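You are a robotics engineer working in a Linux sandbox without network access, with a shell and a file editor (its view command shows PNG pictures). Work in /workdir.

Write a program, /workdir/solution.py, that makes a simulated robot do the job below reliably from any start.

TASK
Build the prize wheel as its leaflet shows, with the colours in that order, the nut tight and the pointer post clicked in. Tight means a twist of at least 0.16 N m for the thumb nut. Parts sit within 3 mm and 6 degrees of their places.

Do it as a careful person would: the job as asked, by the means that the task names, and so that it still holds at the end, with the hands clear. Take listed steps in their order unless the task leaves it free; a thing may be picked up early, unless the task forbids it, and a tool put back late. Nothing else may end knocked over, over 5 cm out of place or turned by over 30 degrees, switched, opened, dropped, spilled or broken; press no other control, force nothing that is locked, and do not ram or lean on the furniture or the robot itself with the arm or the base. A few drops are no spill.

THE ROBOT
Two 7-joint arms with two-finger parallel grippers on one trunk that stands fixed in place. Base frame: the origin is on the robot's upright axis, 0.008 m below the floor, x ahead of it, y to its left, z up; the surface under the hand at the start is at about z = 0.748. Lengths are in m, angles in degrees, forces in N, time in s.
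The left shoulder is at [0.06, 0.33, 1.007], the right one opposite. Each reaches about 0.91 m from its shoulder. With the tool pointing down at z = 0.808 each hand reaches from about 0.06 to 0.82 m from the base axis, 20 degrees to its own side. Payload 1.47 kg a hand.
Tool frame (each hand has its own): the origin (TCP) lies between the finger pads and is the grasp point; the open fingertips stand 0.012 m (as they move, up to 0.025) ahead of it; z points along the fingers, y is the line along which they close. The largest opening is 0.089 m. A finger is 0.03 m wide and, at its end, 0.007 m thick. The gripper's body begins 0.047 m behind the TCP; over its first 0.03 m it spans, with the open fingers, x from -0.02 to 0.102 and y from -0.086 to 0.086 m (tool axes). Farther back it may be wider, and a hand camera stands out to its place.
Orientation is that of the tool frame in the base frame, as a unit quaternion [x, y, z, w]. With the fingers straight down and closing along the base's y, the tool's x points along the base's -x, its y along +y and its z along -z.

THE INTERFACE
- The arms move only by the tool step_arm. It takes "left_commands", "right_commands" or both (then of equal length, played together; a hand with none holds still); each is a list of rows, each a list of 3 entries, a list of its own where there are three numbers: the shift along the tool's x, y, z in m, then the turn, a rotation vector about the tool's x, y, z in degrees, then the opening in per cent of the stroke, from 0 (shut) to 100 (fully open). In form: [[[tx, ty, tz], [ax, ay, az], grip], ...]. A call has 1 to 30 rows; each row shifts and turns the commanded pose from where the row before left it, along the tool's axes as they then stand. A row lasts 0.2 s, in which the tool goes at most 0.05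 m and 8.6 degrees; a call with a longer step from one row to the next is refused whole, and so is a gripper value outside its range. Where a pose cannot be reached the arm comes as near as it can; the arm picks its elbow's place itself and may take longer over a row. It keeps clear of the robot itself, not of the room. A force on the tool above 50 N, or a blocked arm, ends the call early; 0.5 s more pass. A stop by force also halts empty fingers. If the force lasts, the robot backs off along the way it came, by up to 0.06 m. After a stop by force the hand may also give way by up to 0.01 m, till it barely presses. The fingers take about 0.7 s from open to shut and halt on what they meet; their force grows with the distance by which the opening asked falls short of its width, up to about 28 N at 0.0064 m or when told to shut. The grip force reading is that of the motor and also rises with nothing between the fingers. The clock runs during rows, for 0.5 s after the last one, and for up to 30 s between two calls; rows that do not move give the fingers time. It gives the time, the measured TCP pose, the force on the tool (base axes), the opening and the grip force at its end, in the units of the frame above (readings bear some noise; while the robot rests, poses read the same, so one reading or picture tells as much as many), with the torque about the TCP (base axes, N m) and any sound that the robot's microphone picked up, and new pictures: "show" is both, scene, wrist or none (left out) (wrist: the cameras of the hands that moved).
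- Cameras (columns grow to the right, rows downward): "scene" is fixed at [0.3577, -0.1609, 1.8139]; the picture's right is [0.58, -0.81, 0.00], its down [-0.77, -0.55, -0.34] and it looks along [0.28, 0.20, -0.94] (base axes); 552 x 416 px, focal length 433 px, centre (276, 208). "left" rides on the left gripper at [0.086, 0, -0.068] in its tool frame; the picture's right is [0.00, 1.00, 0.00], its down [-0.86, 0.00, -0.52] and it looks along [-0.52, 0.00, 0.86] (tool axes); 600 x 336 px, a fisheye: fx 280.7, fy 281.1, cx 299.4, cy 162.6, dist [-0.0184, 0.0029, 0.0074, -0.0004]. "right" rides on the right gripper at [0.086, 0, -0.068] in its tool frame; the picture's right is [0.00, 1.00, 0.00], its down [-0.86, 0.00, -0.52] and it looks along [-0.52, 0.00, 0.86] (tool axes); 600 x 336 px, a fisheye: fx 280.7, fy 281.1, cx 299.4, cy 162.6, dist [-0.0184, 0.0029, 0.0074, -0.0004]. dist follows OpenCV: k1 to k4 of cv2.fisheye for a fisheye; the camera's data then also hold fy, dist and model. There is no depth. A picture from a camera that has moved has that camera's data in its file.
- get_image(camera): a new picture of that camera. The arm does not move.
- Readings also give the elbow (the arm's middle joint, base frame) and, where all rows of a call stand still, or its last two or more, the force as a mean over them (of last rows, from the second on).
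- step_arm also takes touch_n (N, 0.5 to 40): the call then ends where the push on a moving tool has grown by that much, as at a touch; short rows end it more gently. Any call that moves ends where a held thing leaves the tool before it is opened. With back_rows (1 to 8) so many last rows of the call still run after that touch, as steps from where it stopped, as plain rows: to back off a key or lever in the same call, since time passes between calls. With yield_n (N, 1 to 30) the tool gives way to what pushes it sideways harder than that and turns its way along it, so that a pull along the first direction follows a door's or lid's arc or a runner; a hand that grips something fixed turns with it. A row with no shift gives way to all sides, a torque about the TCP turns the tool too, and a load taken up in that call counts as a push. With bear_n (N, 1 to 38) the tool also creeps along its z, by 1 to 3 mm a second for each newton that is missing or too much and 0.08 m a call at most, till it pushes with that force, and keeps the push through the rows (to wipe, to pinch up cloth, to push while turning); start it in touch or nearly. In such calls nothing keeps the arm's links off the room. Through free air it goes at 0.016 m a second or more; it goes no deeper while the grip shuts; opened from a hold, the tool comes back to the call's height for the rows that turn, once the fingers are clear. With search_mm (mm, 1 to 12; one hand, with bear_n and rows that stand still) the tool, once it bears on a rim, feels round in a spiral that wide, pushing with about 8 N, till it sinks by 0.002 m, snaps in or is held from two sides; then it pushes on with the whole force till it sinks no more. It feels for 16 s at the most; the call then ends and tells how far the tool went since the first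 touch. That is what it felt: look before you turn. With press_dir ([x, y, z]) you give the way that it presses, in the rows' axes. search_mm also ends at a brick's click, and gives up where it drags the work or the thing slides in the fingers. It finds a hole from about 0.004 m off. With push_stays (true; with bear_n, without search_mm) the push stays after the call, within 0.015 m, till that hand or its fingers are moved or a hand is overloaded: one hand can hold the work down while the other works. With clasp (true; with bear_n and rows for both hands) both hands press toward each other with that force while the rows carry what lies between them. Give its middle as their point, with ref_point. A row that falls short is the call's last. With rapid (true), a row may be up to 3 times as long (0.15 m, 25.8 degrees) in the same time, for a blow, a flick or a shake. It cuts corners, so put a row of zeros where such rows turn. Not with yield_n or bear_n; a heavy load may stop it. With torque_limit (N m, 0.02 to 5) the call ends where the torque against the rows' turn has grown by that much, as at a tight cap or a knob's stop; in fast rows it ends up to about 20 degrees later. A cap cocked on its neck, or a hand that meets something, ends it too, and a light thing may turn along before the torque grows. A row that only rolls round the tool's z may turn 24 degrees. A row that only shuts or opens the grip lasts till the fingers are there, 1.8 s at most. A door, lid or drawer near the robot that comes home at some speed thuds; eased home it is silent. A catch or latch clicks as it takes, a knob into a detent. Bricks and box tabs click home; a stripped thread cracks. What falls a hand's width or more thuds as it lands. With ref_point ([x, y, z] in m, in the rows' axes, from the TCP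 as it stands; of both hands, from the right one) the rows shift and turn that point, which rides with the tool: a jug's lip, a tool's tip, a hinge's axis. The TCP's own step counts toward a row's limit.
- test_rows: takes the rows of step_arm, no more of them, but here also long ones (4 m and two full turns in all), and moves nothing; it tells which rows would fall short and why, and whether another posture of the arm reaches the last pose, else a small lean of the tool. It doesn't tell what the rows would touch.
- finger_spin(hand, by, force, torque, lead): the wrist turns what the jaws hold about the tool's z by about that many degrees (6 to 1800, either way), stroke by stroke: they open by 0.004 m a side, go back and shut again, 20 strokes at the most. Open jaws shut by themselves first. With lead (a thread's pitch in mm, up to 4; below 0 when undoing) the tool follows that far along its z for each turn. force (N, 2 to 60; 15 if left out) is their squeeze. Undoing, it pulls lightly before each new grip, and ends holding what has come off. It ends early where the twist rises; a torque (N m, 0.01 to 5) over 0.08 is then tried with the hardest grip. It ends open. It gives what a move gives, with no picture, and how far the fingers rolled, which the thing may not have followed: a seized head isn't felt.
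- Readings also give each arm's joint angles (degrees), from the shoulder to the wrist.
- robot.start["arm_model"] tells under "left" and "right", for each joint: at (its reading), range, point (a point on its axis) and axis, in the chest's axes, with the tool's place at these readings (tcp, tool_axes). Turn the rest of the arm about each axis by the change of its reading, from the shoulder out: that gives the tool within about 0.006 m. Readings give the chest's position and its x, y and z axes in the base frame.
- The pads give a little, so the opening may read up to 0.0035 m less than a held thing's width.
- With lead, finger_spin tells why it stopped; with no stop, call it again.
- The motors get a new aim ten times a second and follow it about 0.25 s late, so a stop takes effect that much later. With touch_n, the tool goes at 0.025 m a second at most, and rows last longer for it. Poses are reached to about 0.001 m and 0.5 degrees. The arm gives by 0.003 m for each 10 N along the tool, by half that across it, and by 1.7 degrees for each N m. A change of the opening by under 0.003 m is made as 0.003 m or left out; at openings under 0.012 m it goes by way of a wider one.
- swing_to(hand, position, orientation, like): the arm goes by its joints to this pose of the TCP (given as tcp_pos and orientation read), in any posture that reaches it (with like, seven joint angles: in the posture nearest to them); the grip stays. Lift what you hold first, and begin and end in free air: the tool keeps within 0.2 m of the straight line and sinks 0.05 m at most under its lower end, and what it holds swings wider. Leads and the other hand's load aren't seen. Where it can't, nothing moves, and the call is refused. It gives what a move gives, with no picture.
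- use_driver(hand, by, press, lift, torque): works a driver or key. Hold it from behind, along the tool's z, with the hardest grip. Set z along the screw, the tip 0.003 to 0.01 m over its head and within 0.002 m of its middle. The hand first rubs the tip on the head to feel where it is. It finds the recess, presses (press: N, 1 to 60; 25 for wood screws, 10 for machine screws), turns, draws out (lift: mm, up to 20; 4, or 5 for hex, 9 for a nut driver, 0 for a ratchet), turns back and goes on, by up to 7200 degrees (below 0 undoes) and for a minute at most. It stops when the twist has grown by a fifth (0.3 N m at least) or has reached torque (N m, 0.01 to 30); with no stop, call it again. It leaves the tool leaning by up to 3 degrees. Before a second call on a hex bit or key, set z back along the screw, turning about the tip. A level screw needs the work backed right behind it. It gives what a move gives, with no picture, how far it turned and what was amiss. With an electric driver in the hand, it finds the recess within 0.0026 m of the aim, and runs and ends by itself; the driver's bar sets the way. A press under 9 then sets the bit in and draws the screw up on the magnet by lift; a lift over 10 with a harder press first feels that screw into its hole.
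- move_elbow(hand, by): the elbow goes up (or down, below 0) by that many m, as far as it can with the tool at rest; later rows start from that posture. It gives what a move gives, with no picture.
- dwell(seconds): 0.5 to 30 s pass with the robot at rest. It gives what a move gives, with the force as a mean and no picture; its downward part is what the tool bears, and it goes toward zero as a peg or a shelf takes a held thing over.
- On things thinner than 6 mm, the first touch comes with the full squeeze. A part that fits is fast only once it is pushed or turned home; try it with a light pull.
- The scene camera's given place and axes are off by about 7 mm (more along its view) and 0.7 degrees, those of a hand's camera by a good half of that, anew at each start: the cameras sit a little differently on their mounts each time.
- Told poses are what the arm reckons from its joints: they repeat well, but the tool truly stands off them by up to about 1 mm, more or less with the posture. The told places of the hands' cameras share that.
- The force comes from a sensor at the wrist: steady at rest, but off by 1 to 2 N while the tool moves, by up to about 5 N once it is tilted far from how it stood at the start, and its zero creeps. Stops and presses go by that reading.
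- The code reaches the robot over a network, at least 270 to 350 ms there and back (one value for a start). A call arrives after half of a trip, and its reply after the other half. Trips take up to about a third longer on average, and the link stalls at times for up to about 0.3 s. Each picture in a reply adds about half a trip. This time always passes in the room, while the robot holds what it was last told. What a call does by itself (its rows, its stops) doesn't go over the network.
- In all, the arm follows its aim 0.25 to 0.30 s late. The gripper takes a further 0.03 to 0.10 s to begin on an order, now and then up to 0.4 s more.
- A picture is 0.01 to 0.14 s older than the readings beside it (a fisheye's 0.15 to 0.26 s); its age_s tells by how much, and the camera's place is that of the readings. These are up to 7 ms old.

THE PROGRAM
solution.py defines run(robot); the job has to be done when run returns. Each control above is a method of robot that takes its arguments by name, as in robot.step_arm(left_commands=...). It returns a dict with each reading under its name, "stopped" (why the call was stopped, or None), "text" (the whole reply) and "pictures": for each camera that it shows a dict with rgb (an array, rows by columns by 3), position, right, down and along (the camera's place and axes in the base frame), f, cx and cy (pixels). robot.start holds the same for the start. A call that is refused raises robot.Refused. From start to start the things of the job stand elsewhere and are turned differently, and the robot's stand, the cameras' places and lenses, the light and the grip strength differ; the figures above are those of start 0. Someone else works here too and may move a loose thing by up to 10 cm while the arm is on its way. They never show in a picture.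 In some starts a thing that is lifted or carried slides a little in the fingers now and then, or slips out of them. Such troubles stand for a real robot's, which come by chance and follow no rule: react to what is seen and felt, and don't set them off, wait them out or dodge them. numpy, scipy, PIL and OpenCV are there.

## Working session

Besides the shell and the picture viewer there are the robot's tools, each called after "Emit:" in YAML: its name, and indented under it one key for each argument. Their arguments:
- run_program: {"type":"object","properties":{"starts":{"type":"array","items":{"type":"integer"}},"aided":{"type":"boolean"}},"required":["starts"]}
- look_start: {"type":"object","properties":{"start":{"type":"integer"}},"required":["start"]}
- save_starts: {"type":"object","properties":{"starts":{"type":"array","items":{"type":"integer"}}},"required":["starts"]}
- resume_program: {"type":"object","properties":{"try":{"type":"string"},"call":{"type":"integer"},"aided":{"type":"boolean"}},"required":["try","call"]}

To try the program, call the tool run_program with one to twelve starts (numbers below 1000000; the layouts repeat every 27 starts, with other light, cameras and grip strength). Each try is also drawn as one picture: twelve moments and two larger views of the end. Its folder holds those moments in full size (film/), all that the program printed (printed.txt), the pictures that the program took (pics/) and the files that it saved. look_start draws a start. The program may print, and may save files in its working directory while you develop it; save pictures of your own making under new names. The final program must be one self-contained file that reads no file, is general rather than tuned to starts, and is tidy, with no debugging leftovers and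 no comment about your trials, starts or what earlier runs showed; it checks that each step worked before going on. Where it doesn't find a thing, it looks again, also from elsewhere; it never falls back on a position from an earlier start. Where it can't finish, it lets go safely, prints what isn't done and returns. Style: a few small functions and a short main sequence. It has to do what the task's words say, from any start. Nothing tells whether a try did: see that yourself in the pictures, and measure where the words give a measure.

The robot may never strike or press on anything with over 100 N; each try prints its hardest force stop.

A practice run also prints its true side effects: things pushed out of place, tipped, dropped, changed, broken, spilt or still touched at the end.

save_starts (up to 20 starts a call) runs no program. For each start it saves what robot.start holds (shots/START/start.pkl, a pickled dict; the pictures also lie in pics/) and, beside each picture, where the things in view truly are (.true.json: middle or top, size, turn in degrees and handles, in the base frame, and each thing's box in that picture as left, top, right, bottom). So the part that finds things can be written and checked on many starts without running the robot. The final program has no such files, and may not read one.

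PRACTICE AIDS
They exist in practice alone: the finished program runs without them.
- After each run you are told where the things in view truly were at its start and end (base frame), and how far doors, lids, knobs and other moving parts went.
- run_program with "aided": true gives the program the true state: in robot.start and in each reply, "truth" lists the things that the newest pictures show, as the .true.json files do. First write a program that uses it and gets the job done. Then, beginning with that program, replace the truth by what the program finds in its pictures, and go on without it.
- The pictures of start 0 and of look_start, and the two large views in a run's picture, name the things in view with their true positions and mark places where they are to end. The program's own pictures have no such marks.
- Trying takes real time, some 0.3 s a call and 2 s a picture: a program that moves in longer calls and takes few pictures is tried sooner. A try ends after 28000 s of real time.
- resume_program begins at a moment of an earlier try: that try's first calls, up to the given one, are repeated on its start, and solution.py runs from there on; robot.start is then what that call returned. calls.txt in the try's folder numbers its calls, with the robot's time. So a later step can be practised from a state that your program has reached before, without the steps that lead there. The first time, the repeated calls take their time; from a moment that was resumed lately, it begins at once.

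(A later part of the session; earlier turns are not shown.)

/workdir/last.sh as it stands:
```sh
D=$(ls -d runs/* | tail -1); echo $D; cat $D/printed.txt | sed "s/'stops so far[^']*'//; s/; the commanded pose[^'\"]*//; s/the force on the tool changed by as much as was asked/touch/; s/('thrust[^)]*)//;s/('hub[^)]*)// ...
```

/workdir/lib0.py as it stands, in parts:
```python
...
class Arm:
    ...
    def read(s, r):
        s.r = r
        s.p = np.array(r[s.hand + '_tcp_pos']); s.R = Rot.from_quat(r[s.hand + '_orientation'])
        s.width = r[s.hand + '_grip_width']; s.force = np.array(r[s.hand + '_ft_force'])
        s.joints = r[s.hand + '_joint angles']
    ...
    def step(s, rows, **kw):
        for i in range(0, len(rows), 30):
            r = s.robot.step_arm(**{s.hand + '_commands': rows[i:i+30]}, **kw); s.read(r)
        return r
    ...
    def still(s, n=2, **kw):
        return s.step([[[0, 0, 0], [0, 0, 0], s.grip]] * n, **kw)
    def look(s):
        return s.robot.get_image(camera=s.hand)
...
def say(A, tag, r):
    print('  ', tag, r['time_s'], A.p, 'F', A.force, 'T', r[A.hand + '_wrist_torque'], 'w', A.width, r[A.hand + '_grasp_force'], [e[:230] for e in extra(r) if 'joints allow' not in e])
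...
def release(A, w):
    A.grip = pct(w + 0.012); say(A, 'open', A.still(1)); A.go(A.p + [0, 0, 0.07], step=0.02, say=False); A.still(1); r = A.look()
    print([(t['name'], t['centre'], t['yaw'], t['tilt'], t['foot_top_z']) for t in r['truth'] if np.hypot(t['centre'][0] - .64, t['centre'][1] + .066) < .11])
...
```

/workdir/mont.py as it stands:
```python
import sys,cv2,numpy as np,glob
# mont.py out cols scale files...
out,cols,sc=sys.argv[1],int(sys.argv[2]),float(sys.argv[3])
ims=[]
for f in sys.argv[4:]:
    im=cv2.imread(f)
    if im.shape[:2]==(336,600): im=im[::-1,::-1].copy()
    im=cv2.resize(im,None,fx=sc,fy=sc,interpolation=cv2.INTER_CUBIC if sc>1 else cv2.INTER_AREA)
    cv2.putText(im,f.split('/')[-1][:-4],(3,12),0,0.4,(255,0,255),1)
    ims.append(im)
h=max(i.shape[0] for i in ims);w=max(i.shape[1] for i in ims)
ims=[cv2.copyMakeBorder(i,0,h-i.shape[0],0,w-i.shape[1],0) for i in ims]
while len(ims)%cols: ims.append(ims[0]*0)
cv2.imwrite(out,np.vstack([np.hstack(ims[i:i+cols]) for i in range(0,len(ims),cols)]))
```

Emit:
run_program:
  starts: [0]
  aided: true

```text
start 0: the program ran to its end; ended at 362 s after 218 calls; force stops 0; side effects: none; picture: runs/009_start0/film.png
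truly, at the start (base frame, m): spindle foot middle [0.64, -0.068, 0.783], turned -93.0 degrees; thrust bearing middle [0.664, 0.139, 0.753], turned -163.0 degrees; ribbed disc middle [0.433, -0.308, 0.762], turned -92.0 degrees; red prize wedge middle [0.547, 0.088, 0.761], turned -103.0 degrees; yellow prize wedge middle [0.376, 0.072, 0.761], turned -106.0 degrees; blue prize wedge middle [0.449, 0.213, 0.761], turned 175.0 degrees; green prize wedge middle [0.766, 0.387, 0.761], turned 53.0 degrees; red prize wedge middle [0.877, 0.259, 0.761], turned 175.0 degrees; yellow prize wedge middle [0.566, 0.288, 0.761], turned 85.0 degrees; blue prize wedge middle [0.691, 0.262, 0.761], turned -111.0 degrees; green prize wedge middle [0.388, 0.347, 0.761], turned 73.0 degrees; hub cover middle [0.743, 0.061, 0.757], turned -18.0 degrees; red pointer middle [0.728, -0.359, 0.756], turned -22.0 degrees; thumb nut middle [0.666, 0.067, 0.756], turned 179.0 degrees; pointer post middle [0.739, -0.183, 0.787], turned -93.0 degrees
truly, at the end (base frame, m): spindle foot middle [0.639, -0.067, 0.783], turned -93.0 degrees; ribbed disc middle [0.609, -0.066, 0.788], turned -94.0 degrees; red prize wedge middle [0.549, -0.062, 0.792], turned 86.0 degrees; yellow prize wedge middle [0.376, 0.072, 0.761], turned -106.0 degrees; blue prize wedge middle [0.449, 0.213, 0.761], turned 175.0 degrees; green prize wedge middle [0.766, 0.387, 0.761], turned 53.0 degrees; red prize wedge middle [0.564, -0.106, 0.792], turned 131.0 degrees; yellow prize wedge middle [0.569, -0.021, 0.792], turned 42.0 degrees; blue prize wedge middle [0.691, 0.262, 0.761], turned -111.0 degrees; green prize wedge middle [0.388, 0.347, 0.761], turned 73.0 degrees; hub cover middle [0.608, -0.066,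 0.796], turned -26.0 degrees; red pointer middle [0.716, -0.071, 0.82], turned -92.0 degrees; thumb nut middle [0.677, -0.083, 0.79], turned 142.0 degrees; pointer post middle [0.736, -0.072, 0.791], turned -93.0 degrees; prize wheel leaflet middle [0.88, -0.181, 0.881], turned -88.0 degrees; red plug middle [0.475, 0.532, 0.755], turned 177.0 degrees
ze wedge', [0.549, -0.062, 0.792], 86.0, 0, [0.779, 0.804]), ('red prize wedge', [0.564, -0.106, 0.792], 131.0, 0, [0.779, 0.804]), ('yellow prize wedge', [0.569, -0.021, 0.792], 42.0, 0, [0.779, 0.804]), ('hub cover', [0.608, -0.066, 0.796], -26.0, 0, [0.787, 0.805]), ('thumb nut', [0.677, -0.083, 0.79], 142.0, 170, [0.779, 0.801]), ('pointer post', [0.736, -0.072, 0.791], -93.0, 0, [0.756, 0.825])]
swing 1.3 [-0.3 -0.4  0.2] [ 0.2 -0.2  0.2] [  3.  12.   0. 120.   0.  38.   4.] [  4.  12.  -1. 120.  -0.  38.   4.] []
r t 334.8 to [ 0.5971 -0.3     0.7778] err [-0.4  0.3  0.2] [-0.1  0.1 -0.2] F [ 0.1 -0.2  0.1] w 0.0403 None [  4  24  -1 123  -1  23   4]
   shut 336.2 [ 0.5971 -0.2998  0.7779] F [ 0.3 -0.4  0.3] T [0.05, 0.04, 0.02] w 0.0239 27.8 []
r t 338.3 to [ 0.5971 -0.3     0.89  ] err [-0.3 -0.2 -0.9] [ 0.3 -0.1 -0.3] F [ 0.  -0.2 -0.3] w 0.0239 None [  4  12  -1 119   0  39   3]
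swing 3.4 [-0.4 -0.9  0.3] [-0.1  0.1 -0.3] [22. 50.  0. 59.  0. 62. 25.] [23. 49. -1. 60. -4. 62. 26.] []
r t 347.3 to [ 0.7332 -0.0721  0.8569] err [0.8 0.2 0.2] [-0.  -0.   0.2] F [ 0.1 -0.3  0.3] w 0.0239 None [23 51 -1 61 -4 58 27]
   touch 350.1 [ 0.7338 -0.072   0.854 ] F [-0.5 -0.5  0.5] T [0.06, 0.01, 0.02] w 0.0239 27.7 ["stopped in row 8 (right hand): the force on the tool changed by as much as was asked; the commanded pose now lies on the row's line, as far along as the tool got"]
   sunk -0.1 of 13.0
   bear 357.5 [ 0.7322 -0.0717  0.8416] F [ 0.  -0.3  1.5] T [0.06, 0.03, 0.02] w 0.0239 27.8 ['the right tool went since the first touch: [-0.0016, 0.0002, -0.0123]', 'stopped in row 5 (right hand): it sank and bears again, or is held from two sides; the commanded pose is now the measured one']
   open 358.8 [ 0.7322 -0.0717  0.8415] F [-0.1 -0.3  0.5] T [0.02, 0.02, 0.01] w 0.0363 0.0 []
[('spindle foot', [0.639, -0.067, 0.783], -93.0, 0, [0.748, 0.818]), ('thrust bearing', [0.609, -0.066, 0.769], -176.0, 0, [0.764, 0.774]), ('ribbed disc', [0.609, -0.066, 0.788], -94.0, 0, [0.774, 0.801]), ('red prize wedge', [0.549, -0.062, 0.792], 86.0, 0, [0.779, 0.804]), ('red prize wedge', [0.564, -0.106, 0.792], 131.0, 0, [0.779, 0.804]), ('yellow prize wedge', [0.569, -0.021, 0.792], 42.0, 0, [0.779, 0.804]), ('hub cover', [0.608, -0.066, 0.796], -26.0, 0, [0.787, 0.805]), ('red pointer', [0.716, -0.071, 0.82], -92.0, 0, [0.812, 0.828]), ('thumb nut', [0.677, -0.083, 0.79], 142.0, 170, [0.779, 0.801]), ('pointer post', [0.736, -0.072, 0.791], -93.0, 0, [0.756, 0.825])]
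```

```bash
cd /workdir && bash last.sh | grep -v -E "^. t |shut|open " | sed "s/('spindle foot', \[0.64, -0.068, 0.783\], -93.0[^)]*)//"
```

```text
runs/009_start0
swing 3.9 [-0.3  0.3  0.1] [ 0.  -0.1 -0.1] [ 14. -46.   0. 145.   0.  51.  17.] [ 10. -46.   2. 145.  -6.  52.  14.] []
swing 2.8 [ 0.1  0.  -0.5] [0.2 0.1 0.1] [ 6. 14.  0. 90.  0. 45.  7.] [ 8. 14. -2. 90. -3. 45.  8.] []
swing 2.1 [-0.3 -0.4  0.6] [-0.2  0.5  0.2] [-14. -21.   0. 124.   0.  77. -14.] [-13. -21.  -1. 125.  -0.  76. -14.] []
swing 14.9 [0.4 0.2 0. ] [ 0.  -0.  -0.1] [ 14. -46.   0. 145.   0.  51.  17.] [ 10. -46.   2. 145.  -6.  51.  14.] []
swing 2.8 [ 0.6  0.4 -0.7] [ 0.  -0.1  0. ] [ 6. 14.  0. 90.  0. 45.  7.] [ 8. 14. -2. 90. -3. 46.  8.] []
swing 2.3 [-0.1 -0.1 -0.6] [0.  0.3 0. ] [-14. -21.   0. 124.   0.  77. -14.] [-13. -21.  -1. 124.  -0.  76. -14.] []
swing 3.0 [-0.2  0.8  0.3] [-0.  -0.1 -0.3] [17. 37.  0. 80.  0. 63. -3.] [17. 37.  0. 80.  0. 64. -2.] []
swing 2.0 [-0.2 -1.9  0.6] [-0.  -0.1  0.3] [36. 48.  0. 59.  0. 73.  6.] [35. 48.  1. 59. -1. 73.  6.] []
   touch 47.4 [ 0.6107 -0.0667  0.7893] F [ 0.2 -0.1  0.6] T [0.01, -0.02, 0.0] w 0.0397 27.9 ["stopped in row 25 (left hand): touch's line, as far along as the tool got"]
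   sunk 54.3 of 54.0
   search 55.2 [ 0.6099 -0.0652  0.7895] F [-0.1  0.2  0.9] T [-0.04, 0.0, 0.01] w 0.0393 27.0 ['the left tool went since the first touch: [-0.0009, 0.0016, 0.0]', 'stopped in row 3 (left hand): it sank and bears again, or is held from two sides']
   sunk 54.1 of 54.0 [-0.9521  1.2455]
[('spindle foot', [0.639, -0.067, 0.783], -93.0, 0, [0.748, 0.818]), ]
swing 2.8 [-0.3  0.7  0.5] [-0.2  0.1  0. ] [-10. -13.   0. 133.   0.  59.  -0.] [ -9. -13.  -1. 134.   0.  59.  -0.] []
swing 1.7 [ 0.1 -0.1 -0.1] [0. 0. 0.] [  3. -11.   0. 144.   0.  47.   3.] [  3. -11.   1. 144.   0.  47.   3.] []
swing 3.3 [-0.3 -1.4  0.7] [ 0.1  0.1 -0.3] [26. 31.  0. 87.  0. 62. 26.] [24. 31.  2. 88. -1. 62. 26.] []
   touch 83.0 [ 0.6109 -0.0667  0.8533] F [ 0.   0.1 -2.2] T [0.0, -0.01, 0.01] w 0.0319 27.9 ["stopped in row 4 (right hand): touch's line, as far along as the tool got"]
   sunk 0.3 of 44.0
   search 87.8 [ 0.6098 -0.0662  0.8405] F [ 0.1  0.2 -2.7] T [0.07, 0.01, 0.01] w 0.0319 28.0 ['the right tool went since the first touch: [-0.0015, 0.0004, -0.0128]', 'stopped in row 3 (right hand): it sank and bears again, or is held from two sides']
   sunk 13.1 of 44.0 [-0.9859  0.1   ]
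[('spindle foot', [0.639, -0.067, 0.783], -93.0, 0, [0.748, 0.818]), , ('ribbed disc', [0.609, -0.066, 0.788], -93.0, 0, [0.774, 0.801])]
swing 3.2 [1.1 0.4 0.3] [0.1 0.1 0.2] [ -3. -16.   0. 131.   0.  65. -13.] [ -3. -15.   0. 131.   0.  65. -13.] []
swing 2.3 [-0.4  0.3 -0.3] [ 0.  -0.1 -0.1] [  5.   8.   0. 122.   0.  50.  30.] [  5.   8.  -0. 122.   0.  50.  30.] []
swing 2.0 [ 0.4 -0.5  0.1] [ 0.1 -0.2  0.2] [34. 27.  0. 93.  0. 60. 16.] [33. 28.  1. 93. -0. 60. 16.] []
   touch 115.4 [ 0.5509 -0.      0.8162] F [-0.7  0.8  0.1] T [0.01, 0.02, 0.01] w 0.012 28.6 ["stopped in row 14 (left hand): touch's line, as far along as the tool got"]
   sunk 1.0 of 5.0
[('spindle foot', [0.639, -0.067, 0.783], -93.0, 0, [0.748, 0.818]), , ('ribbed disc', [0.609, -0.066, 0.788], -93.0, 0, [0.774, 0.801]), ('yellow prize wedge', [0.568, -0.021, 0.792], 42.0, 0, [0.779, 0.804])]
swing 1.6 [-0.3 -0.3 -0.5] [-0.3 -0.4  0.2] [ 7. 55.  0. 64.  0. 26.  3.] [ 8. 55. -1. 63. -0. 27.  2.] []
swing 3.2 [ 1.   1.  -0.8] [0.1 0.1 0. ] [ 42.  24.   0. 114.   0.   7.  -7.] [ 36.  24.   7. 114.   4.   6. -10.] []
   touch 145.3 [ 0.5389 -0.1186  0.8155] F [ 0.3  0.  -0.2] T [0.0, 0.06, 0.05] w 0.012 28.0 []
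   sunk 5.4 of 5.0
[('spindle foot', [0.639, -0.067, 0.783], -93.0, 0, [0.748, 0.818]), , ('ribbed disc', [0.609, -0.066, 0.788], -92.0, 0, [0.774, 0.801]), ('red prize wedge', [0.566, -0.107, 0.792], 133.0, 0, [0.779, 0.804]), ('yellow prize wedge', [0.567, -0.022, 0.792], 43.0, 0, [0.779, 0.804])]
swing 2.7 [-0.1  0.4  0.1] [-0.2  0.  -0. ] [ 26.  24.   0.  99.   0.  56. -94.] [ 25.  24.   0.  99.  -0.  56. -94.] []
swing 5.6 [ 0.  -0.2  0.1] [ 0.1  0.1 -0.1] [ 40.  30.   0.  89.   0.  61. 109.] [ 41.  30.  -1.  89.   0.  61. 109.] []
   touch 174.5 [ 0.5224 -0.0607  0.8156] F [-0.5  0.8  0.4] T [-0.04, 0.03, 0.03] w 0.012 27.6 ["stopped in row 14 (left hand): touch's line, as far along as the tool got"]
   sunk 0.8 of 5.0
[('spindle foot', [0.639, -0.067, 0.783], -93.0, 0, [0.748, 0.818]), , ('ribbed disc', [0.609, -0.066, 0.788], -94.0, 0, [0.774, 0.801]), ('red prize wedge', [0.549, -0.062, 0.792], 86.0, 0, [0.779, 0.804]), ('red prize wedge', [0.564, -0.106, 0.792], 131.0, 0, [0.779, 0.804]), ('yellow prize wedge', [0.569, -0.021, 0.792], 41.0, 0, [0.779, 0.804])]
swing 3.3 [0.3 0.5 0.7] [ 0.1 -0.1  0.3] [21. 43.  0. 76.  0. 41. -1.] [20. 43.  1. 76. -1. 41. -0.] []
swing 1.8 [0.1 1.  0.7] [-0.1  0.2  0.1] [37. 31.  0. 95.  0. 35.  7.] [37. 30. -1. 95. -3. 34.  8.] []
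   touch 203.3 [ 0.6066 -0.0639  0.8152] F [0.  0.5 0. ] T [-0.04, 0.01, 0.03] w 0.0517 28.0 ["stopped in row 25 (left hand): touch's line, as far along as the tool got"]
   sunk 31.0 of 31.0
   search 209.0 [ 0.6061 -0.0636  0.8151] F [0.6 0.7 0.3] T [-0.04, 0.02, 0.02] w 0.0517 28.0 ['the left tool went since the first touch: [-0.0008, 0.0004, -0.0001]', 'stopped in row 3 (left hand): it sank and bears again, or is held from two sides']
   sunk 31.1 of 31.0 [-0.448   0.3606]
[('spindle foot', [0.639, -0.067, 0.783], -93.0, 0, [0.748, 0.818]), , ('ribbed disc', [0.609, -0.066, 0.788], -94.0, 0, [0.774, 0.801]), ('red prize wedge', [0.549, -0.062, 0.792], 86.0, 0, [0.779, 0.804]), ('red prize wedge', [0.564, -0.106, 0.792], 131.0, 0, [0.779, 0.804]), ('yellow prize wedge', [0.569, -0.021, 0.792], 41.0, 0, [0.779, 0.804]), ]
swing 1.8 [-0.2 -0.6  0.2] [-0.1  0.   0. ] [23. 43.  0. 69.  0. 68.  1.] [24. 43. -2. 69.  1. 68.  1.] []
swing 1.8 [0.5 0.6 0.3] [ 0.2 -0.1  0.1] [36. 48.  0. 59.  0. 73.  6.] [35. 48.  2. 59. -2. 73.  6.] []
   touch 234.0 [ 0.6115 -0.067   0.8466] F [-0.7  0.7 -0.5] T [-0.04, 0.0, 0.01] w 0.0279 28.1 ["stopped in row 9 (left hand): touch's line, as far along as the tool got"]
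   sunk 0.9 of 14.0
[('spindle foot', [0.639, -0.067, 0.783], -93.0, 0, [0.748, 0.818]), ('ribbed disc', [0.609, -0.066, 0.788], -94.0, 0, [0.774, 0.801]), ('thumb nut', [0.61, -0.067, 0.826], 171.0, 0, [0.817, 0.834])]
[('spindle foot', [0.639, -0.067, 0.783], -93.0, 0, [0.748, 0.818]), ('ribbed disc', [0.609, -0.066, 0.788], -94.0, 0, [0.774, 0.801]), ('thumb nut', [0.677, -0.083, 0.79], 142.0, 170, [0.779, 0.801])]
[('spindle foot', [0.639, -0.067, 0.783], -93.0, 0, [0.748, 0.818]), , ('ribbed disc', [0.609, -0.066, 0.788], -94.0, 0, [0.774, 0.801]), ('red prize wedge', [0.549, -0.062, 0.792], 86.0, 0, [0.779, 0.804]), ('red prize wedge', [0.564, -0.106, 0.792], 131.0, 0, [0.779, 0.804]), ('yellow prize wedge', [0.569, -0.021, 0.792], 41.0, 0, [0.779, 0.804]), , ('thumb nut', [0.677, -0.083, 0.79], 142.0, 170, [0.779, 0.801])]
swing 3.1 [-0.8 -0.1  0.3] [-0.1 -0.2  0.1] [-10. -13.   0. 133.   0.  59.  -0.] [-10. -13.  -1. 133.  -0.  60.  -0.] []
swing 2.9 [-1.1 -0.7 -0.3] [ 0.  -0.1 -0.1] [13. 42.  0. 74.  0. 54. 16.] [14. 42. -1. 75. -2. 54. 17.] []
swing 1.7 [-0.1 -0.1 -0.2] [-0.1 -0.1  0.1] [22. 50.  0. 59.  0. 62. 25.] [23. 50. -1. 58. -4. 63. 26.] []
   touch 282.9 [ 0.7339 -0.0717  0.8353] F [-0.4 -0.4  0.3] T [0.04, 0.07, 0.01] w 0.0181 27.7 ["stopped in row 8 (right hand): touch's line, as far along as the tool got"]
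   sunk 0.9 of 16.0
   bear 285.8 [ 0.7342 -0.0713  0.8355] F [-4.9 -2.1  9.7] T [-0.09, 0.31, -0.02] w 0.0181 27.7 []
   bear 288.6 [ 0.7377 -0.0714  0.8355] F [-4.9 -3.6 19.9] T [-0.05, 0.22, 0.01] w 0.0181 28.2 []
   bear 291.4 [ 0.7394 -0.0719  0.7995] F [-5.7 -4.6 25. ] T [-0.23, 0.32, 0.09] w 0.0181 27.9 ['heard: snap']
[('spindle foot', [0.639, -0.067, 0.783], -93.0, 0, [0.748, 0.818]), , ('ribbed disc', [0.609, -0.066, 0.788], -94.0, 0, [0.774, 0.801]), ('red prize wedge', [0.549, -0.062, 0.792], 86.0, 0, [0.779, 0.804]), ('red prize wedge', [0.564, -0.106, 0.792], 131.0, 0, [0.779, 0.804]), ('yellow prize wedge', [0.569, -0.021, 0.792], 42.0, 0, [0.779, 0.804]), , ('thumb nut', [0.677, -0.083, 0.79], 142.0, 170, [0.779, 0.801]), ('pointer post', [0.736, -0.072, 0.791], -93.0, 0, [0.756, 0.825])]
swing 3.6 [-0.  -0.3 -0.2] [0.3 0.  0.2] [ -1.  47.   0.  62.   0.  71. -69.] [ -2.  48.   2.  62.  -2.  71. -68.] []
swing 2.9 [-0.1 -0.1  0.7] [-0.3 -0.2 -0.2] [  3.  19.   0. 108.   0.  54.   3.] [  4.  19.  -1. 108.  -0.  54.   3.] []
swing 1.0 [-0.1  0.1 -0.5] [0.  0.2 0.2] [  3.  19.   0. 108.   0.  54.   3.] [  4.  18.  -1. 108.   0.  53.   3.] []
   touch 324.5 [ 0.5998 -0.2999  0.7766] F [ 0.1 -0.5  0.8] T [0.07, 0.04, 0.0] w 0.0239 28.2 ["stopped in row 23 (right hand): touch's line, as far along as the tool got"]
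   sunk 1.8 of 2.0
[('spindle foot', [0.639, -0.067, 0.783], -93.0, 0, [0.748, 0.818]), , ('ribbed disc', [0.609, -0.066, 0.788], -94.0, 0, [0.774, 0.801]), ('red prize wedge', [0.549, -0.062, 0.792], 86.0, 0, [0.779, 0.804]), ('red prize wedge', [0.564, -0.106, 0.792], 131.0, 0, [0.779, 0.804]), ('yellow prize wedge', [0.569, -0.021, 0.792], 42.0, 0, [0.779, 0.804]), , ('thumb nut', [0.677, -0.083, 0.79], 142.0, 170, [0.779, 0.801]), ('pointer post', [0.736, -0.072, 0.791], -93.0, 0, [0.756, 0.825])]
swing 1.3 [-0.3 -0.4  0.2] [ 0.2 -0.2  0.2] [  3.  12.   0. 120.   0.  38.   4.] [  4.  12.  -1. 120.  -0.  38.   4.] []
swing 3.4 [-0.4 -0.9  0.3] [-0.1  0.1 -0.3] [22. 50.  0. 59.  0. 62. 25.] [23. 49. -1. 60. -4. 62. 26.] []
   touch 350.1 [ 0.7338 -0.072   0.854 ] F [-0.5 -0.5  0.5] T [0.06, 0.01, 0.02] w 0.0239 27.7 ["stopped in row 8 (right hand): touch's line, as far along as the tool got"]
   sunk -0.1 of 13.0
   bear 357.5 [ 0.7322 -0.0717  0.8416] F [ 0.  -0.3  1.5] T [0.06, 0.03, 0.02] w 0.0239 27.8 ['the right tool went since the first touch: [-0.0016, 0.0002, -0.0123]', 'stopped in row 5 (right hand): it sank and bears again, or is held from two sides']
[('spindle foot', [0.639, -0.067, 0.783], -93.0, 0, [0.748, 0.818]), , ('ribbed disc', [0.609, -0.066, 0.788], -94.0, 0, [0.774, 0.801]), ('red prize wedge', [0.549, -0.062, 0.792], 86.0, 0, [0.779, 0.804]), ('red prize wedge', [0.564, -0.106, 0.792], 131.0, 0, [0.779, 0.804]), ('yellow prize wedge', [0.569, -0.021, 0.792], 42.0, 0, [0.779, 0.804]), , ('red pointer', [0.716, -0.071, 0.82], -92.0, 0, [0.812, 0.828]), ('thumb nut', [0.677, -0.083, 0.79], 142.0, 170, [0.779, 0.801]), ('pointer post', [0.736, -0.072, 0.791], -93.0, 0, [0.756, 0.825])]
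218 361.7 s get_image
000_left.png 000_right.png 000_scene.png 003_right.png 007_right.png 013_left.png 016_left.png 029_left.png 035_left.png 043_left.png 056_right.png 062_right.png 069_right.png 081_left.png 087_left.png 093_left.png 104_left.png 110_left.png 116_left.png 126_left.png 132_left.png 138_left.png 148_left.png 154_left.png 161_left.png 171_left.png 176_left.png 179_left.png 182_left.png 186_left.png 197_right.png 202_right.png 211_right.png 221_right.png 228_right.png 233_right.png 243_right.png 248_right.png 255_right.png 
```

```bash
cd /workdir && grep -A1 " spin " runs/009_start0/printed.txt | cut -c1-700;  P=runs/009_start0/pics; python3 mont.py v/a.png 3 1 $P/{003,007}_right.png $P/{013,016,029,035,043}_left.png $P/{056,069}_right.png $P/{081,087,104,110,116,138,148,161,171,176,179}_left.png $P/197_right.png
```

```text
   spin 254.8 [ 0.6123 -0.0662  0.8436] F [-0.5  0.4 -0.9] T [-0.06, -0.06, 0.0] w 0.0 22.7 ['fingers rolled: 180.0', 'strokes: 2', 'stopped: the grip shut on nothing']
['fingers rolled: 180.0', 'strokes: 2', 'stopped: the grip shut on nothing']
```

View /workdir/v/a.png

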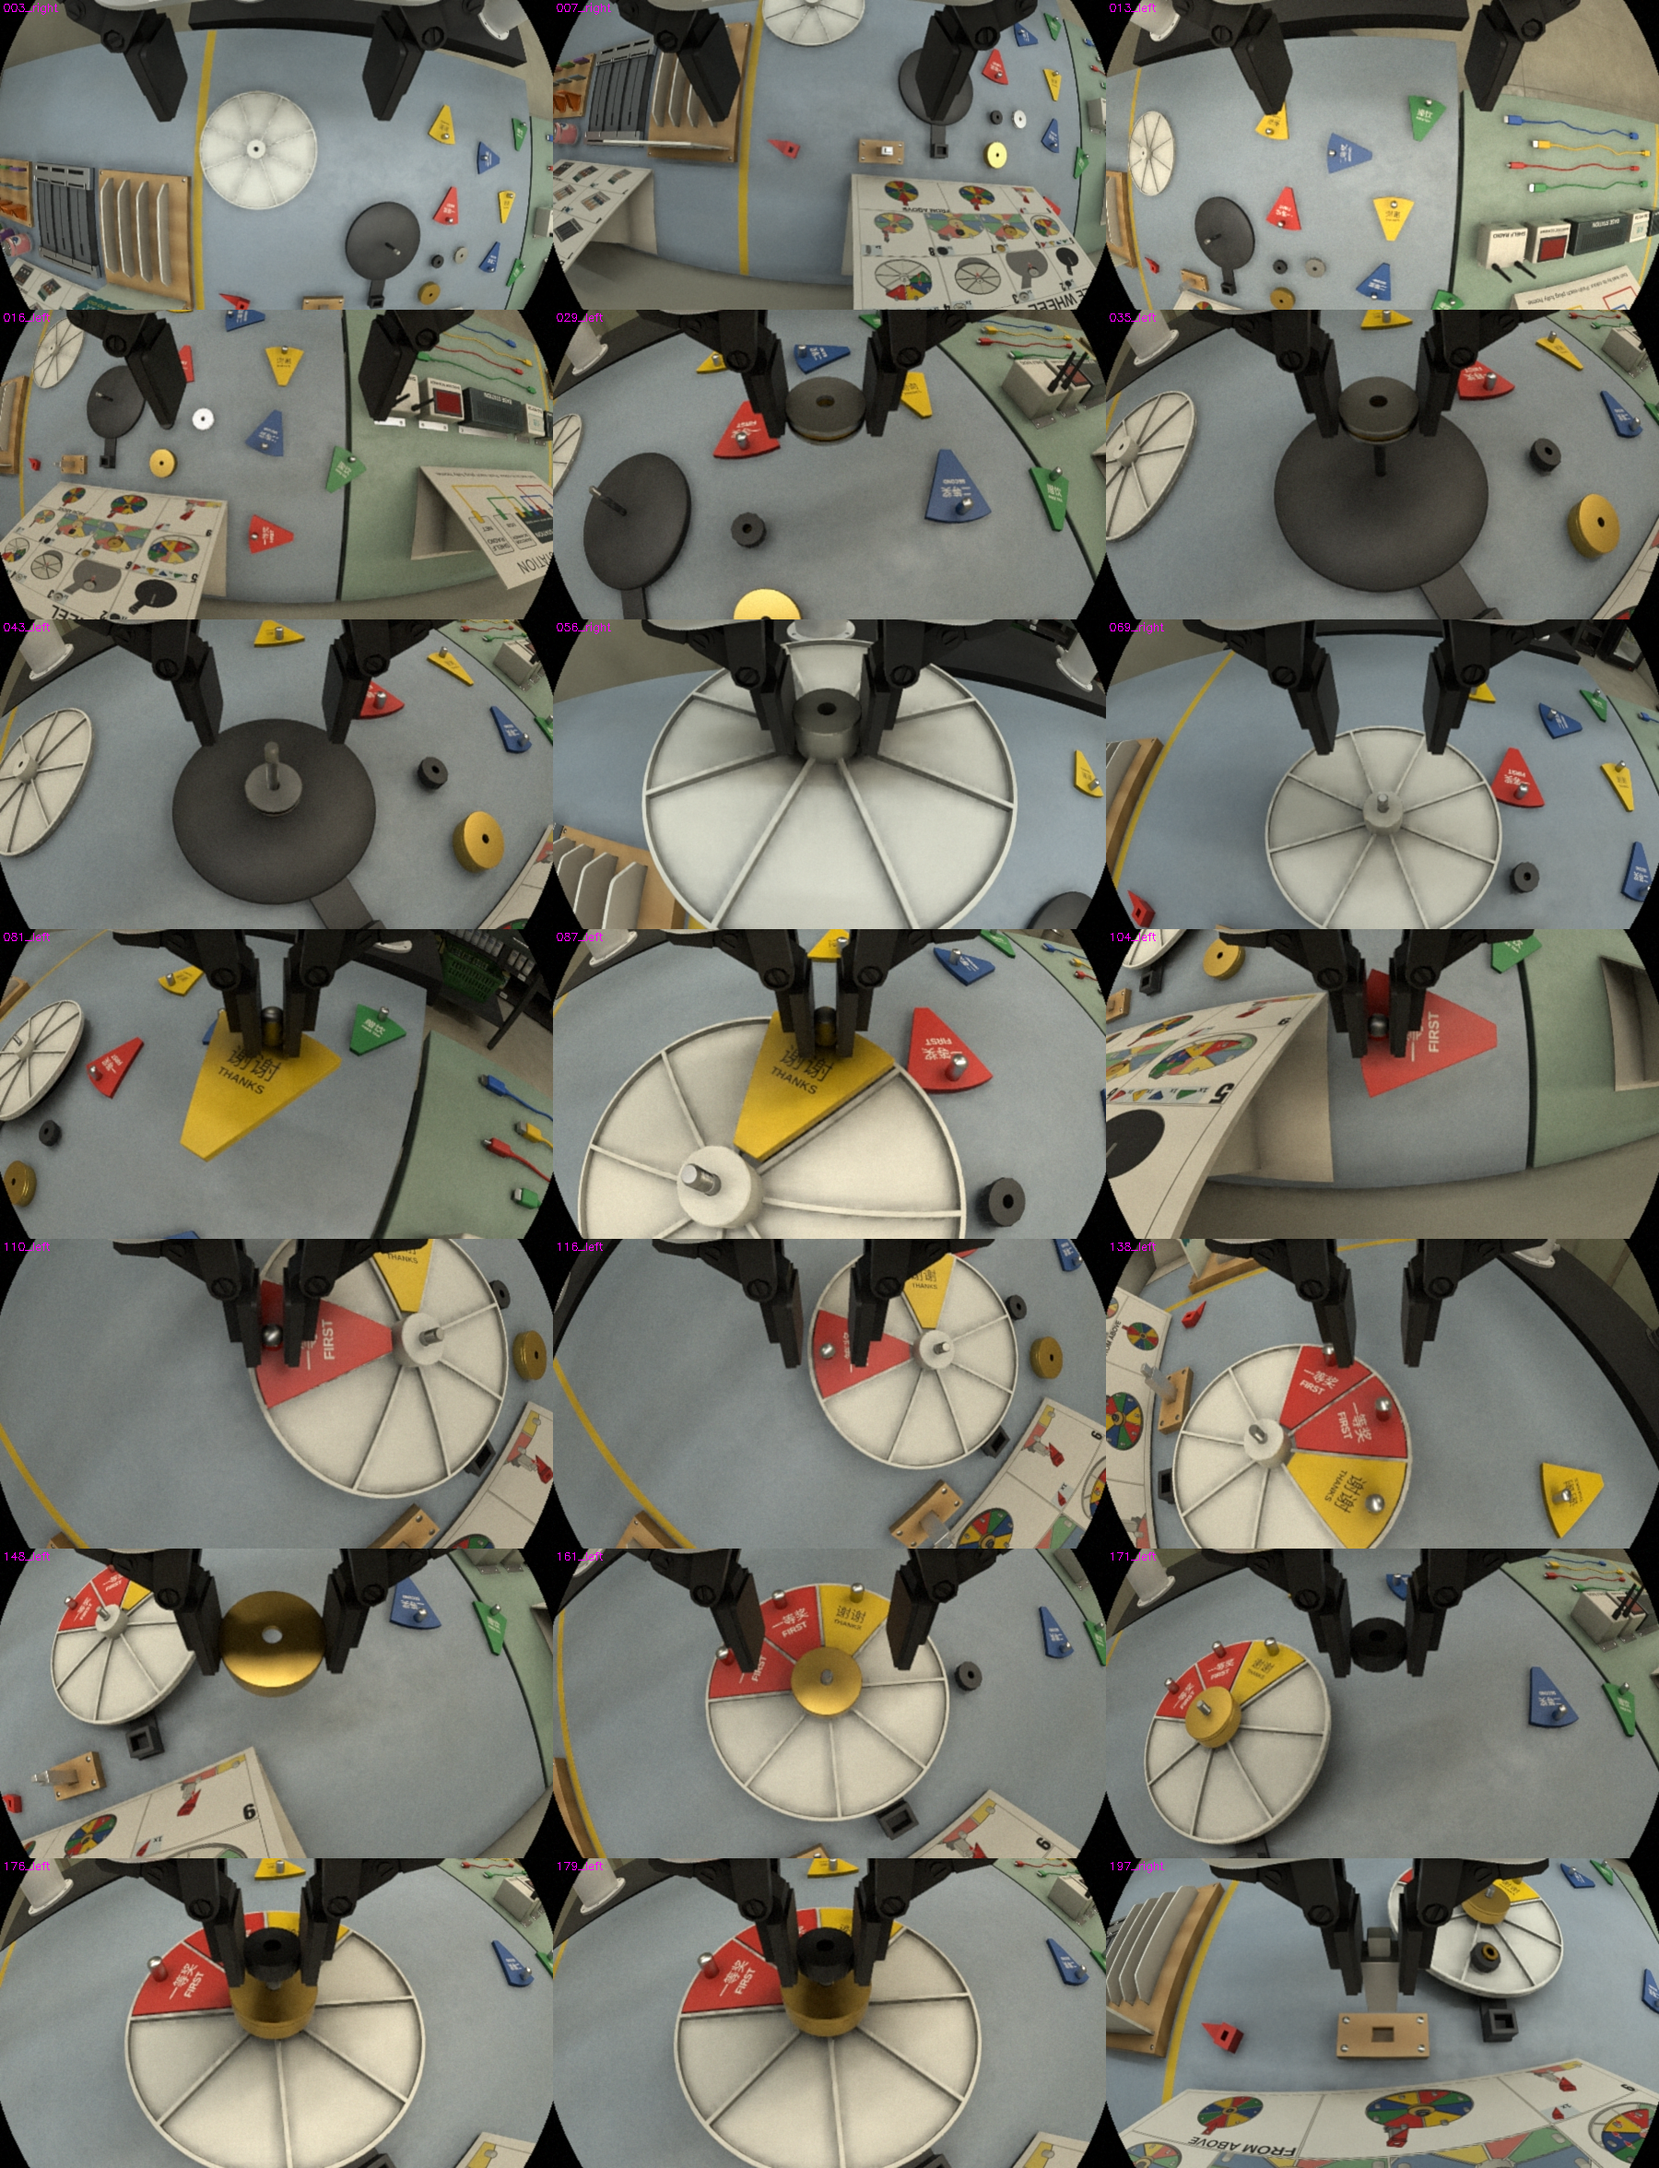

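```bash
cd /workdir && grep -B3 finger_spin runs/009_start0/calls.txt; cat lib0.py > solution.py; cat >> solution.py <<'E'

def run(robot):
    L, R = Arm(robot, 'left'), Arm(robot, 'right')
    def tr(A): print([(t['name'], t['centre'], t['yaw'], t['tilt'], t['foot_top_z']) for t in A.look()['truth'] if t['name'] in ('thumb nut', 'spindle foot', 'ribbed disc')])
    L.grip = 0
    L.step([[[0, 0, -.003], [0, 0, 0], 0]] + [[[0, 0, 0], [0, 0, -15], 0]] * 9)
    say(L, 'search', L.still(3, bear_n=4, search_mm=3)); tr(L); print(L.joints)
    for i in range(4):
        say(L, 'turn', L.step([[[0, 0, 0], [0, 0, 12], 0]] * 6, bear_n=4, torque_limit=0.2)); tr(L)
    print(L.joints)
    say(L, 'pull', L.step([[[0, 0, -.0005], [0, 0, 0], 0]] * 6, touch_n=3)); tr(L)
    say(L, 'bear', L.still(4, bear_n=2))
    for i in range(4):
        r = robot.finger_spin(hand='left', by=720, lead=1.25, torque=0.22); L.read(r); say(L, 'spin', r); tr(L)
        if r['stopped']: break
    release(L, 0.03)
E
```

```text
147 231.3 s get_image
148 234.0 s step_arm
149 234.3 s get_image
150 254.8 s finger_spin
```

```bash
cd /workdir && ls runs && tail -20 solution.py
```

```text
003_start0
004_start0
005_start0
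006_start0
007_start0
008_start0
009_start0
def swing(A, p, R):
    like = posture(A.hand, p, R); t = A.r['time_s']
    r = A.robot.swing_to(hand=A.hand, position=[float(v) for v in p], orientation=R.as_quat().tolist(), like=like); A.read(r)
    print('swing', round(r['time_s'] - t, 1), np.round((A.p - p) * 1000, 1), np.round((R.inv() * A.R).as_rotvec(degrees=True), 1), np.round(like), np.round(A.joints), extra(r)[1:])

def run(robot):
    L, R = Arm(robot, 'left'), Arm(robot, 'right')
    def tr(A): print([(t['name'], t['centre'], t['yaw'], t['tilt'], t['foot_top_z']) for t in A.look()['truth'] if t['name'] in ('thumb nut', 'spindle foot', 'ribbed disc')])
    L.grip = 0
    L.step([[[0, 0, -.003], [0, 0, 0], 0]] + [[[0, 0, 0], [0, 0, -15], 0]] * 9)
    say(L, 'search', L.still(3, bear_n=4, search_mm=3)); tr(L); print(L.joints)
    for i in range(4):
        say(L, 'turn', L.step([[[0, 0, 0], [0, 0, 12], 0]] * 6, bear_n=4, torque_limit=0.2)); tr(L)
    print(L.joints)
    say(L, 'pull', L.step([[[0, 0, -.0005], [0, 0, 0], 0]] * 6, touch_n=3)); tr(L)
    say(L, 'bear', L.still(4, bear_n=2))
    for i in range(4):
        r = robot.finger_spin(hand='left', by=720, lead=1.25, torque=0.22); L.read(r); say(L, 'spin', r); tr(L)
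        if r['stopped']: break
    release(L, 0.03)
```

Emit:
resume_program:
  try: "009_start0"
  call: 149
  aided: true

```text
start 0: the program ran to its end; ended at 410 s after 24 calls; force stops 0; side effects: none; picture: runs/010_start0/film.png
truly, at the start (base frame, m): spindle foot middle [0.64, -0.068, 0.783], turned -93.0 degrees; thrust bearing middle [0.664, 0.139, 0.753], turned -163.0 degrees; ribbed disc middle [0.433, -0.308, 0.762], turned -92.0 degrees; red prize wedge middle [0.547, 0.088, 0.761], turned -103.0 degrees; yellow prize wedge middle [0.376, 0.072, 0.761], turned -106.0 degrees; blue prize wedge middle [0.449, 0.213, 0.761], turned 175.0 degrees; green prize wedge middle [0.766, 0.387, 0.761], turned 53.0 degrees; red prize wedge middle [0.877, 0.259, 0.761], turned 175.0 degrees; yellow prize wedge middle [0.566, 0.288, 0.761], turned 85.0 degrees; blue prize wedge middle [0.691, 0.262, 0.761], turned -111.0 degrees; green prize wedge middle [0.388, 0.347, 0.761], turned 73.0 degrees; hub cover middle [0.743, 0.061, 0.757], turned -18.0 degrees; red pointer middle [0.728, -0.359, 0.756], turned -22.0 degrees; thumb nut middle [0.666, 0.067, 0.756], turned 179.0 degrees; pointer post middle [0.739, -0.183, 0.787], turned -93.0 degrees
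truly, at the end (base frame, m): spindle foot middle [0.639, -0.068, 0.783], turned -94.0 degrees; ribbed disc middle [0.609, -0.066, 0.788], turned -94.0 degrees; red prize wedge middle [0.549, -0.062, 0.792], turned 86.0 degrees; yellow prize wedge middle [0.376, 0.072, 0.761], turned -106.0 degrees; blue prize wedge middle [0.449, 0.213, 0.761], turned 175.0 degrees; green prize wedge middle [0.766, 0.387, 0.761], turned 53.0 degrees; red prize wedge middle [0.564, -0.105, 0.792], turned 131.0 degrees; yellow prize wedge middle [0.57, -0.02, 0.792], turned 41.0 degrees; blue prize wedge middle [0.691, 0.262, 0.761], turned -111.0 degrees; green prize wedge middle [0.388, 0.347, 0.761], turned 73.0 degrees; hub cover middle [0.608, -0.066, 0.796], turned -27.0 degrees; red pointer middle [0.728, -0.359, 0.756], turned -22.0 degrees; thumb nut middle [0.609, -0.066, 0.814], turned -46.0 degrees; pointer post middle [0.739, -0.183, 0.787], turned -93.0 degrees; lane divider middle [0.594, -0.477, 0.78], turned -93.0 degrees; prize wheel leaflet middle [0.88, -0.181, 0.881], turned -88.0 degrees
0.639, -0.067, 0.783], -93.0, 0, [0.748, 0.818]), ('ribbed disc', [0.609, -0.066, 0.788], -94.0, 0, [0.774, 0.801]), ('thumb nut', [0.609, -0.066, 0.82], 19.0, 0, [0.812, 0.829])]
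[17.8, 53.2, 31.0, 64.5, -25.8, 68.7, -135.6]
   pull 259.8 [ 0.608  -0.0654  0.8413] F [-2.2 -0.8 -0.2] T [-0.03, -0.05, -0.03] w 0.0275 28.1 ["stopped in row 3 (left hand): the force on the tool changed by as much as was asked; the commanded pose now lies on the row's line, as far along as the tool got"]
[('spindle foot', [0.639, -0.067, 0.783], -93.0, 0, [0.748, 0.818]), ('ribbed disc', [0.609, -0.066, 0.788], -94.0, 0, [0.774, 0.801]), ('thumb nut', [0.609, -0.066, 0.82], 19.0, 0, [0.812, 0.829])]
   bear 261.8 [ 0.608  -0.0654  0.8413] F [-4.9 -0.2  2.8] T [-0.01, 0.02, -0.03] w 0.0275 27.3 []
   spin 310.7 [ 0.6097 -0.0659  0.8382] F [-0.6  0.1 -0.7] T [-0.01, -0.09, 0.0] w 0.042 0.0 ['fingers rolled: 720.0', 'strokes: 5']
[('spindle foot', [0.639, -0.067, 0.783], -93.0, 0, [0.748, 0.818]), ('ribbed disc', [0.609, -0.066, 0.788], -94.0, 0, [0.774, 0.801]), ('thumb nut', [0.609, -0.066, 0.818], 18.0, 0, [0.81, 0.826])]
   spin 361.2 [ 0.6091 -0.0639  0.8355] F [-0.7  0.3 -1. ] T [-0.05, -0.11, -0.01] w 0.0416 0.1 ['fingers rolled: 720.0', 'strokes: 5']
[('spindle foot', [0.639, -0.067, 0.783], -93.0, 0, [0.748, 0.818]), ('ribbed disc', [0.609, -0.066, 0.788], -94.0, 0, [0.774, 0.801]), ('thumb nut', [0.609, -0.066, 0.815], 17.0, 0, [0.807, 0.823])]
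   spin 405.6 [ 0.6098 -0.0656  0.8331] F [-0.4  0.3 -1.1] T [-0.05, -0.05, -0.01] w 0.042 0.1 ['fingers rolled: 407.0', 'strokes: 5', 'stopped: the twist at the wrist rose to the torque asked for']
[('spindle foot', [0.639, -0.068, 0.783], -94.0, 0, [0.748, 0.818]), ('ribbed disc', [0.609, -0.066, 0.788], -94.0, 0, [0.774, 0.801]), ('thumb nut', [0.609, -0.066, 0.814], -46.0, 0, [0.806, 0.822])]
   open 407.1 [ 0.6098 -0.0656  0.8332] F [-0.5 -0.1 -1. ] T [0.01, -0.07, -0.01] w 0.042 0.0 []
[('spindle foot', [0.639, -0.068, 0.783], -94.0, 0, [0.748, 0.818]), ('thrust bearing', [0.609, -0.065, 0.769], -177.0, 0, [0.764, 0.774]), ('ribbed disc', [0.609, -0.066, 0.788], -94.0, 0, [0.774, 0.801]), ('red prize wedge', [0.549, -0.062, 0.792], 86.0, 0, [0.779, 0.804]), ('red prize wedge', [0.564, -0.105, 0.792], 131.0, 0, [0.779, 0.804]), ('yellow prize wedge', [0.57, -0.02, 0.792], 41.0, 0, [0.779, 0.804]), ('hub cover', [0.608, -0.066, 0.796], -27.0, 0, [0.787, 0.805]), ('thumb nut', [0.609, -0.066, 0.814], -46.0, 0, [0.806, 0.822])]
```

```bash
cd /workdir && bash last.sh | sed "s/('[a-z]* prize[^)]*)//g"
```

```text
runs/010_start0
   search 248.1 [ 0.6094 -0.064   0.8429] F [-0.3 -0.9  0.3] T [-0.02, -0.03, 0.01] w 0.0275 28.2 ['the left tool went since the first touch: [-0.0024, 0.0034, -0.0045]', 'stopped in row 3 (left hand): it sank and bears again, or is held from two sides']
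[('spindle foot', [0.639, -0.067, 0.783], -93.0, 0, [0.748, 0.818]), ('ribbed disc', [0.609, -0.066, 0.788], -94.0, 0, [0.774, 0.801]), ('thumb nut', [0.609, -0.066, 0.821], -54.0, 0, [0.813, 0.83])]
[47.7, 50.7, -20.5, 64.9, 17.2, 67.1, 132.4]
   turn 250.6 [ 0.611  -0.0646  0.8426] F [ 3.  -1.1  2.1] T [0.0, 0.04, 0.03] w 0.0275 27.9 []
[('spindle foot', [0.639, -0.067, 0.783], -93.0, 0, [0.748, 0.818]), ('ribbed disc', [0.609, -0.066, 0.788], -94.0, 0, [0.774, 0.801]), ('thumb nut', [0.609, -0.066, 0.821], -125.0, 0, [0.813, 0.829])]
   turn 253.1 [ 0.6108 -0.0666  0.8421] F [ 3.3 -3.9  2.8] T [-0.06, 0.06, 0.03] w 0.0275 27.8 []
[('spindle foot', [0.639, -0.067, 0.783], -93.0, 0, [0.748, 0.818]), ('ribbed disc', [0.609, -0.066, 0.788], -94.0, 0, [0.774, 0.801]), ('thumb nut', [0.609, -0.066, 0.821], 162.0, 0, [0.813, 0.829])]
   turn 255.5 [ 0.609 -0.067  0.842] F [-4.2  0.1  6. ] T [-0.14, -0.06, 0.01] w 0.0275 27.6 []
[('spindle foot', [0.639, -0.067, 0.783], -93.0, 0, [0.748, 0.818]), ('ribbed disc', [0.609, -0.066, 0.788], -94.0, 0, [0.774, 0.801]), ('thumb nut', [0.609, -0.066, 0.821], 90.0, 0, [0.813, 0.829])]
   turn 257.9 [ 0.608  -0.0654  0.8413] F [-4.1  0.7  3.9] T [0.01, 0.07, 0.03] w 0.0275 28.0 []
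[('spindle foot', [0.639, -0.067, 0.783], -93.0, 0, [0.748, 0.818]), ('ribbed disc', [0.609, -0.066, 0.788], -94.0, 0, [0.774, 0.801]), ('thumb nut', [0.609, -0.066, 0.82], 19.0, 0, [0.812, 0.829])]
[17.8, 53.2, 31.0, 64.5, -25.8, 68.7, -135.6]
   pull 259.8 [ 0.608  -0.0654  0.8413] F [-2.2 -0.8 -0.2] T [-0.03, -0.05, -0.03] w 0.0275 28.1 ["stopped in row 3 (left hand): touch's line, as far along as the tool got"]
[('spindle foot', [0.639, -0.067, 0.783], -93.0, 0, [0.748, 0.818]), ('ribbed disc', [0.609, -0.066, 0.788], -94.0, 0, [0.774, 0.801]), ('thumb nut', [0.609, -0.066, 0.82], 19.0, 0, [0.812, 0.829])]
   bear 261.8 [ 0.608  -0.0654  0.8413] F [-4.9 -0.2  2.8] T [-0.01, 0.02, -0.03] w 0.0275 27.3 []
   spin 310.7 [ 0.6097 -0.0659  0.8382] F [-0.6  0.1 -0.7] T [-0.01, -0.09, 0.0] w 0.042 0.0 ['fingers rolled: 720.0', 'strokes: 5']
[('spindle foot', [0.639, -0.067, 0.783], -93.0, 0, [0.748, 0.818]), ('ribbed disc', [0.609, -0.066, 0.788], -94.0, 0, [0.774, 0.801]), ('thumb nut', [0.609, -0.066, 0.818], 18.0, 0, [0.81, 0.826])]
   spin 361.2 [ 0.6091 -0.0639  0.8355] F [-0.7  0.3 -1. ] T [-0.05, -0.11, -0.01] w 0.0416 0.1 ['fingers rolled: 720.0', 'strokes: 5']
[('spindle foot', [0.639, -0.067, 0.783], -93.0, 0, [0.748, 0.818]), ('ribbed disc', [0.609, -0.066, 0.788], -94.0, 0, [0.774, 0.801]), ('thumb nut', [0.609, -0.066, 0.815], 17.0, 0, [0.807, 0.823])]
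   spin 405.6 [ 0.6098 -0.0656  0.8331] F [-0.4  0.3 -1.1] T [-0.05, -0.05, -0.01] w 0.042 0.1 ['fingers rolled: 407.0', 'strokes: 5', 'stopped: the twist at the wrist rose to the torque asked for']
[('spindle foot', [0.639, -0.068, 0.783], -94.0, 0, [0.748, 0.818]), ('ribbed disc', [0.609, -0.066, 0.788], -94.0, 0, [0.774, 0.801]), ('thumb nut', [0.609, -0.066, 0.814], -46.0, 0, [0.806, 0.822])]
   open 407.1 [ 0.6098 -0.0656  0.8332] F [-0.5 -0.1 -1. ] T [0.01, -0.07, -0.01] w 0.042 0.0 []
[('spindle foot', [0.639, -0.068, 0.783], -94.0, 0, [0.748, 0.818]), , ('ribbed disc', [0.609, -0.066, 0.788], -94.0, 0, [0.774, 0.801]), , , , , ('thumb nut', [0.609, -0.066, 0.814], -46.0, 0, [0.806, 0.822])]
173 410.2 s get_image
180_left.png 184_left.png 186_left.png 188_left.png 190_left.png 192_left.png 194_left.png 199_left.png 202_left.png 205_left.png 209_left.png 
```

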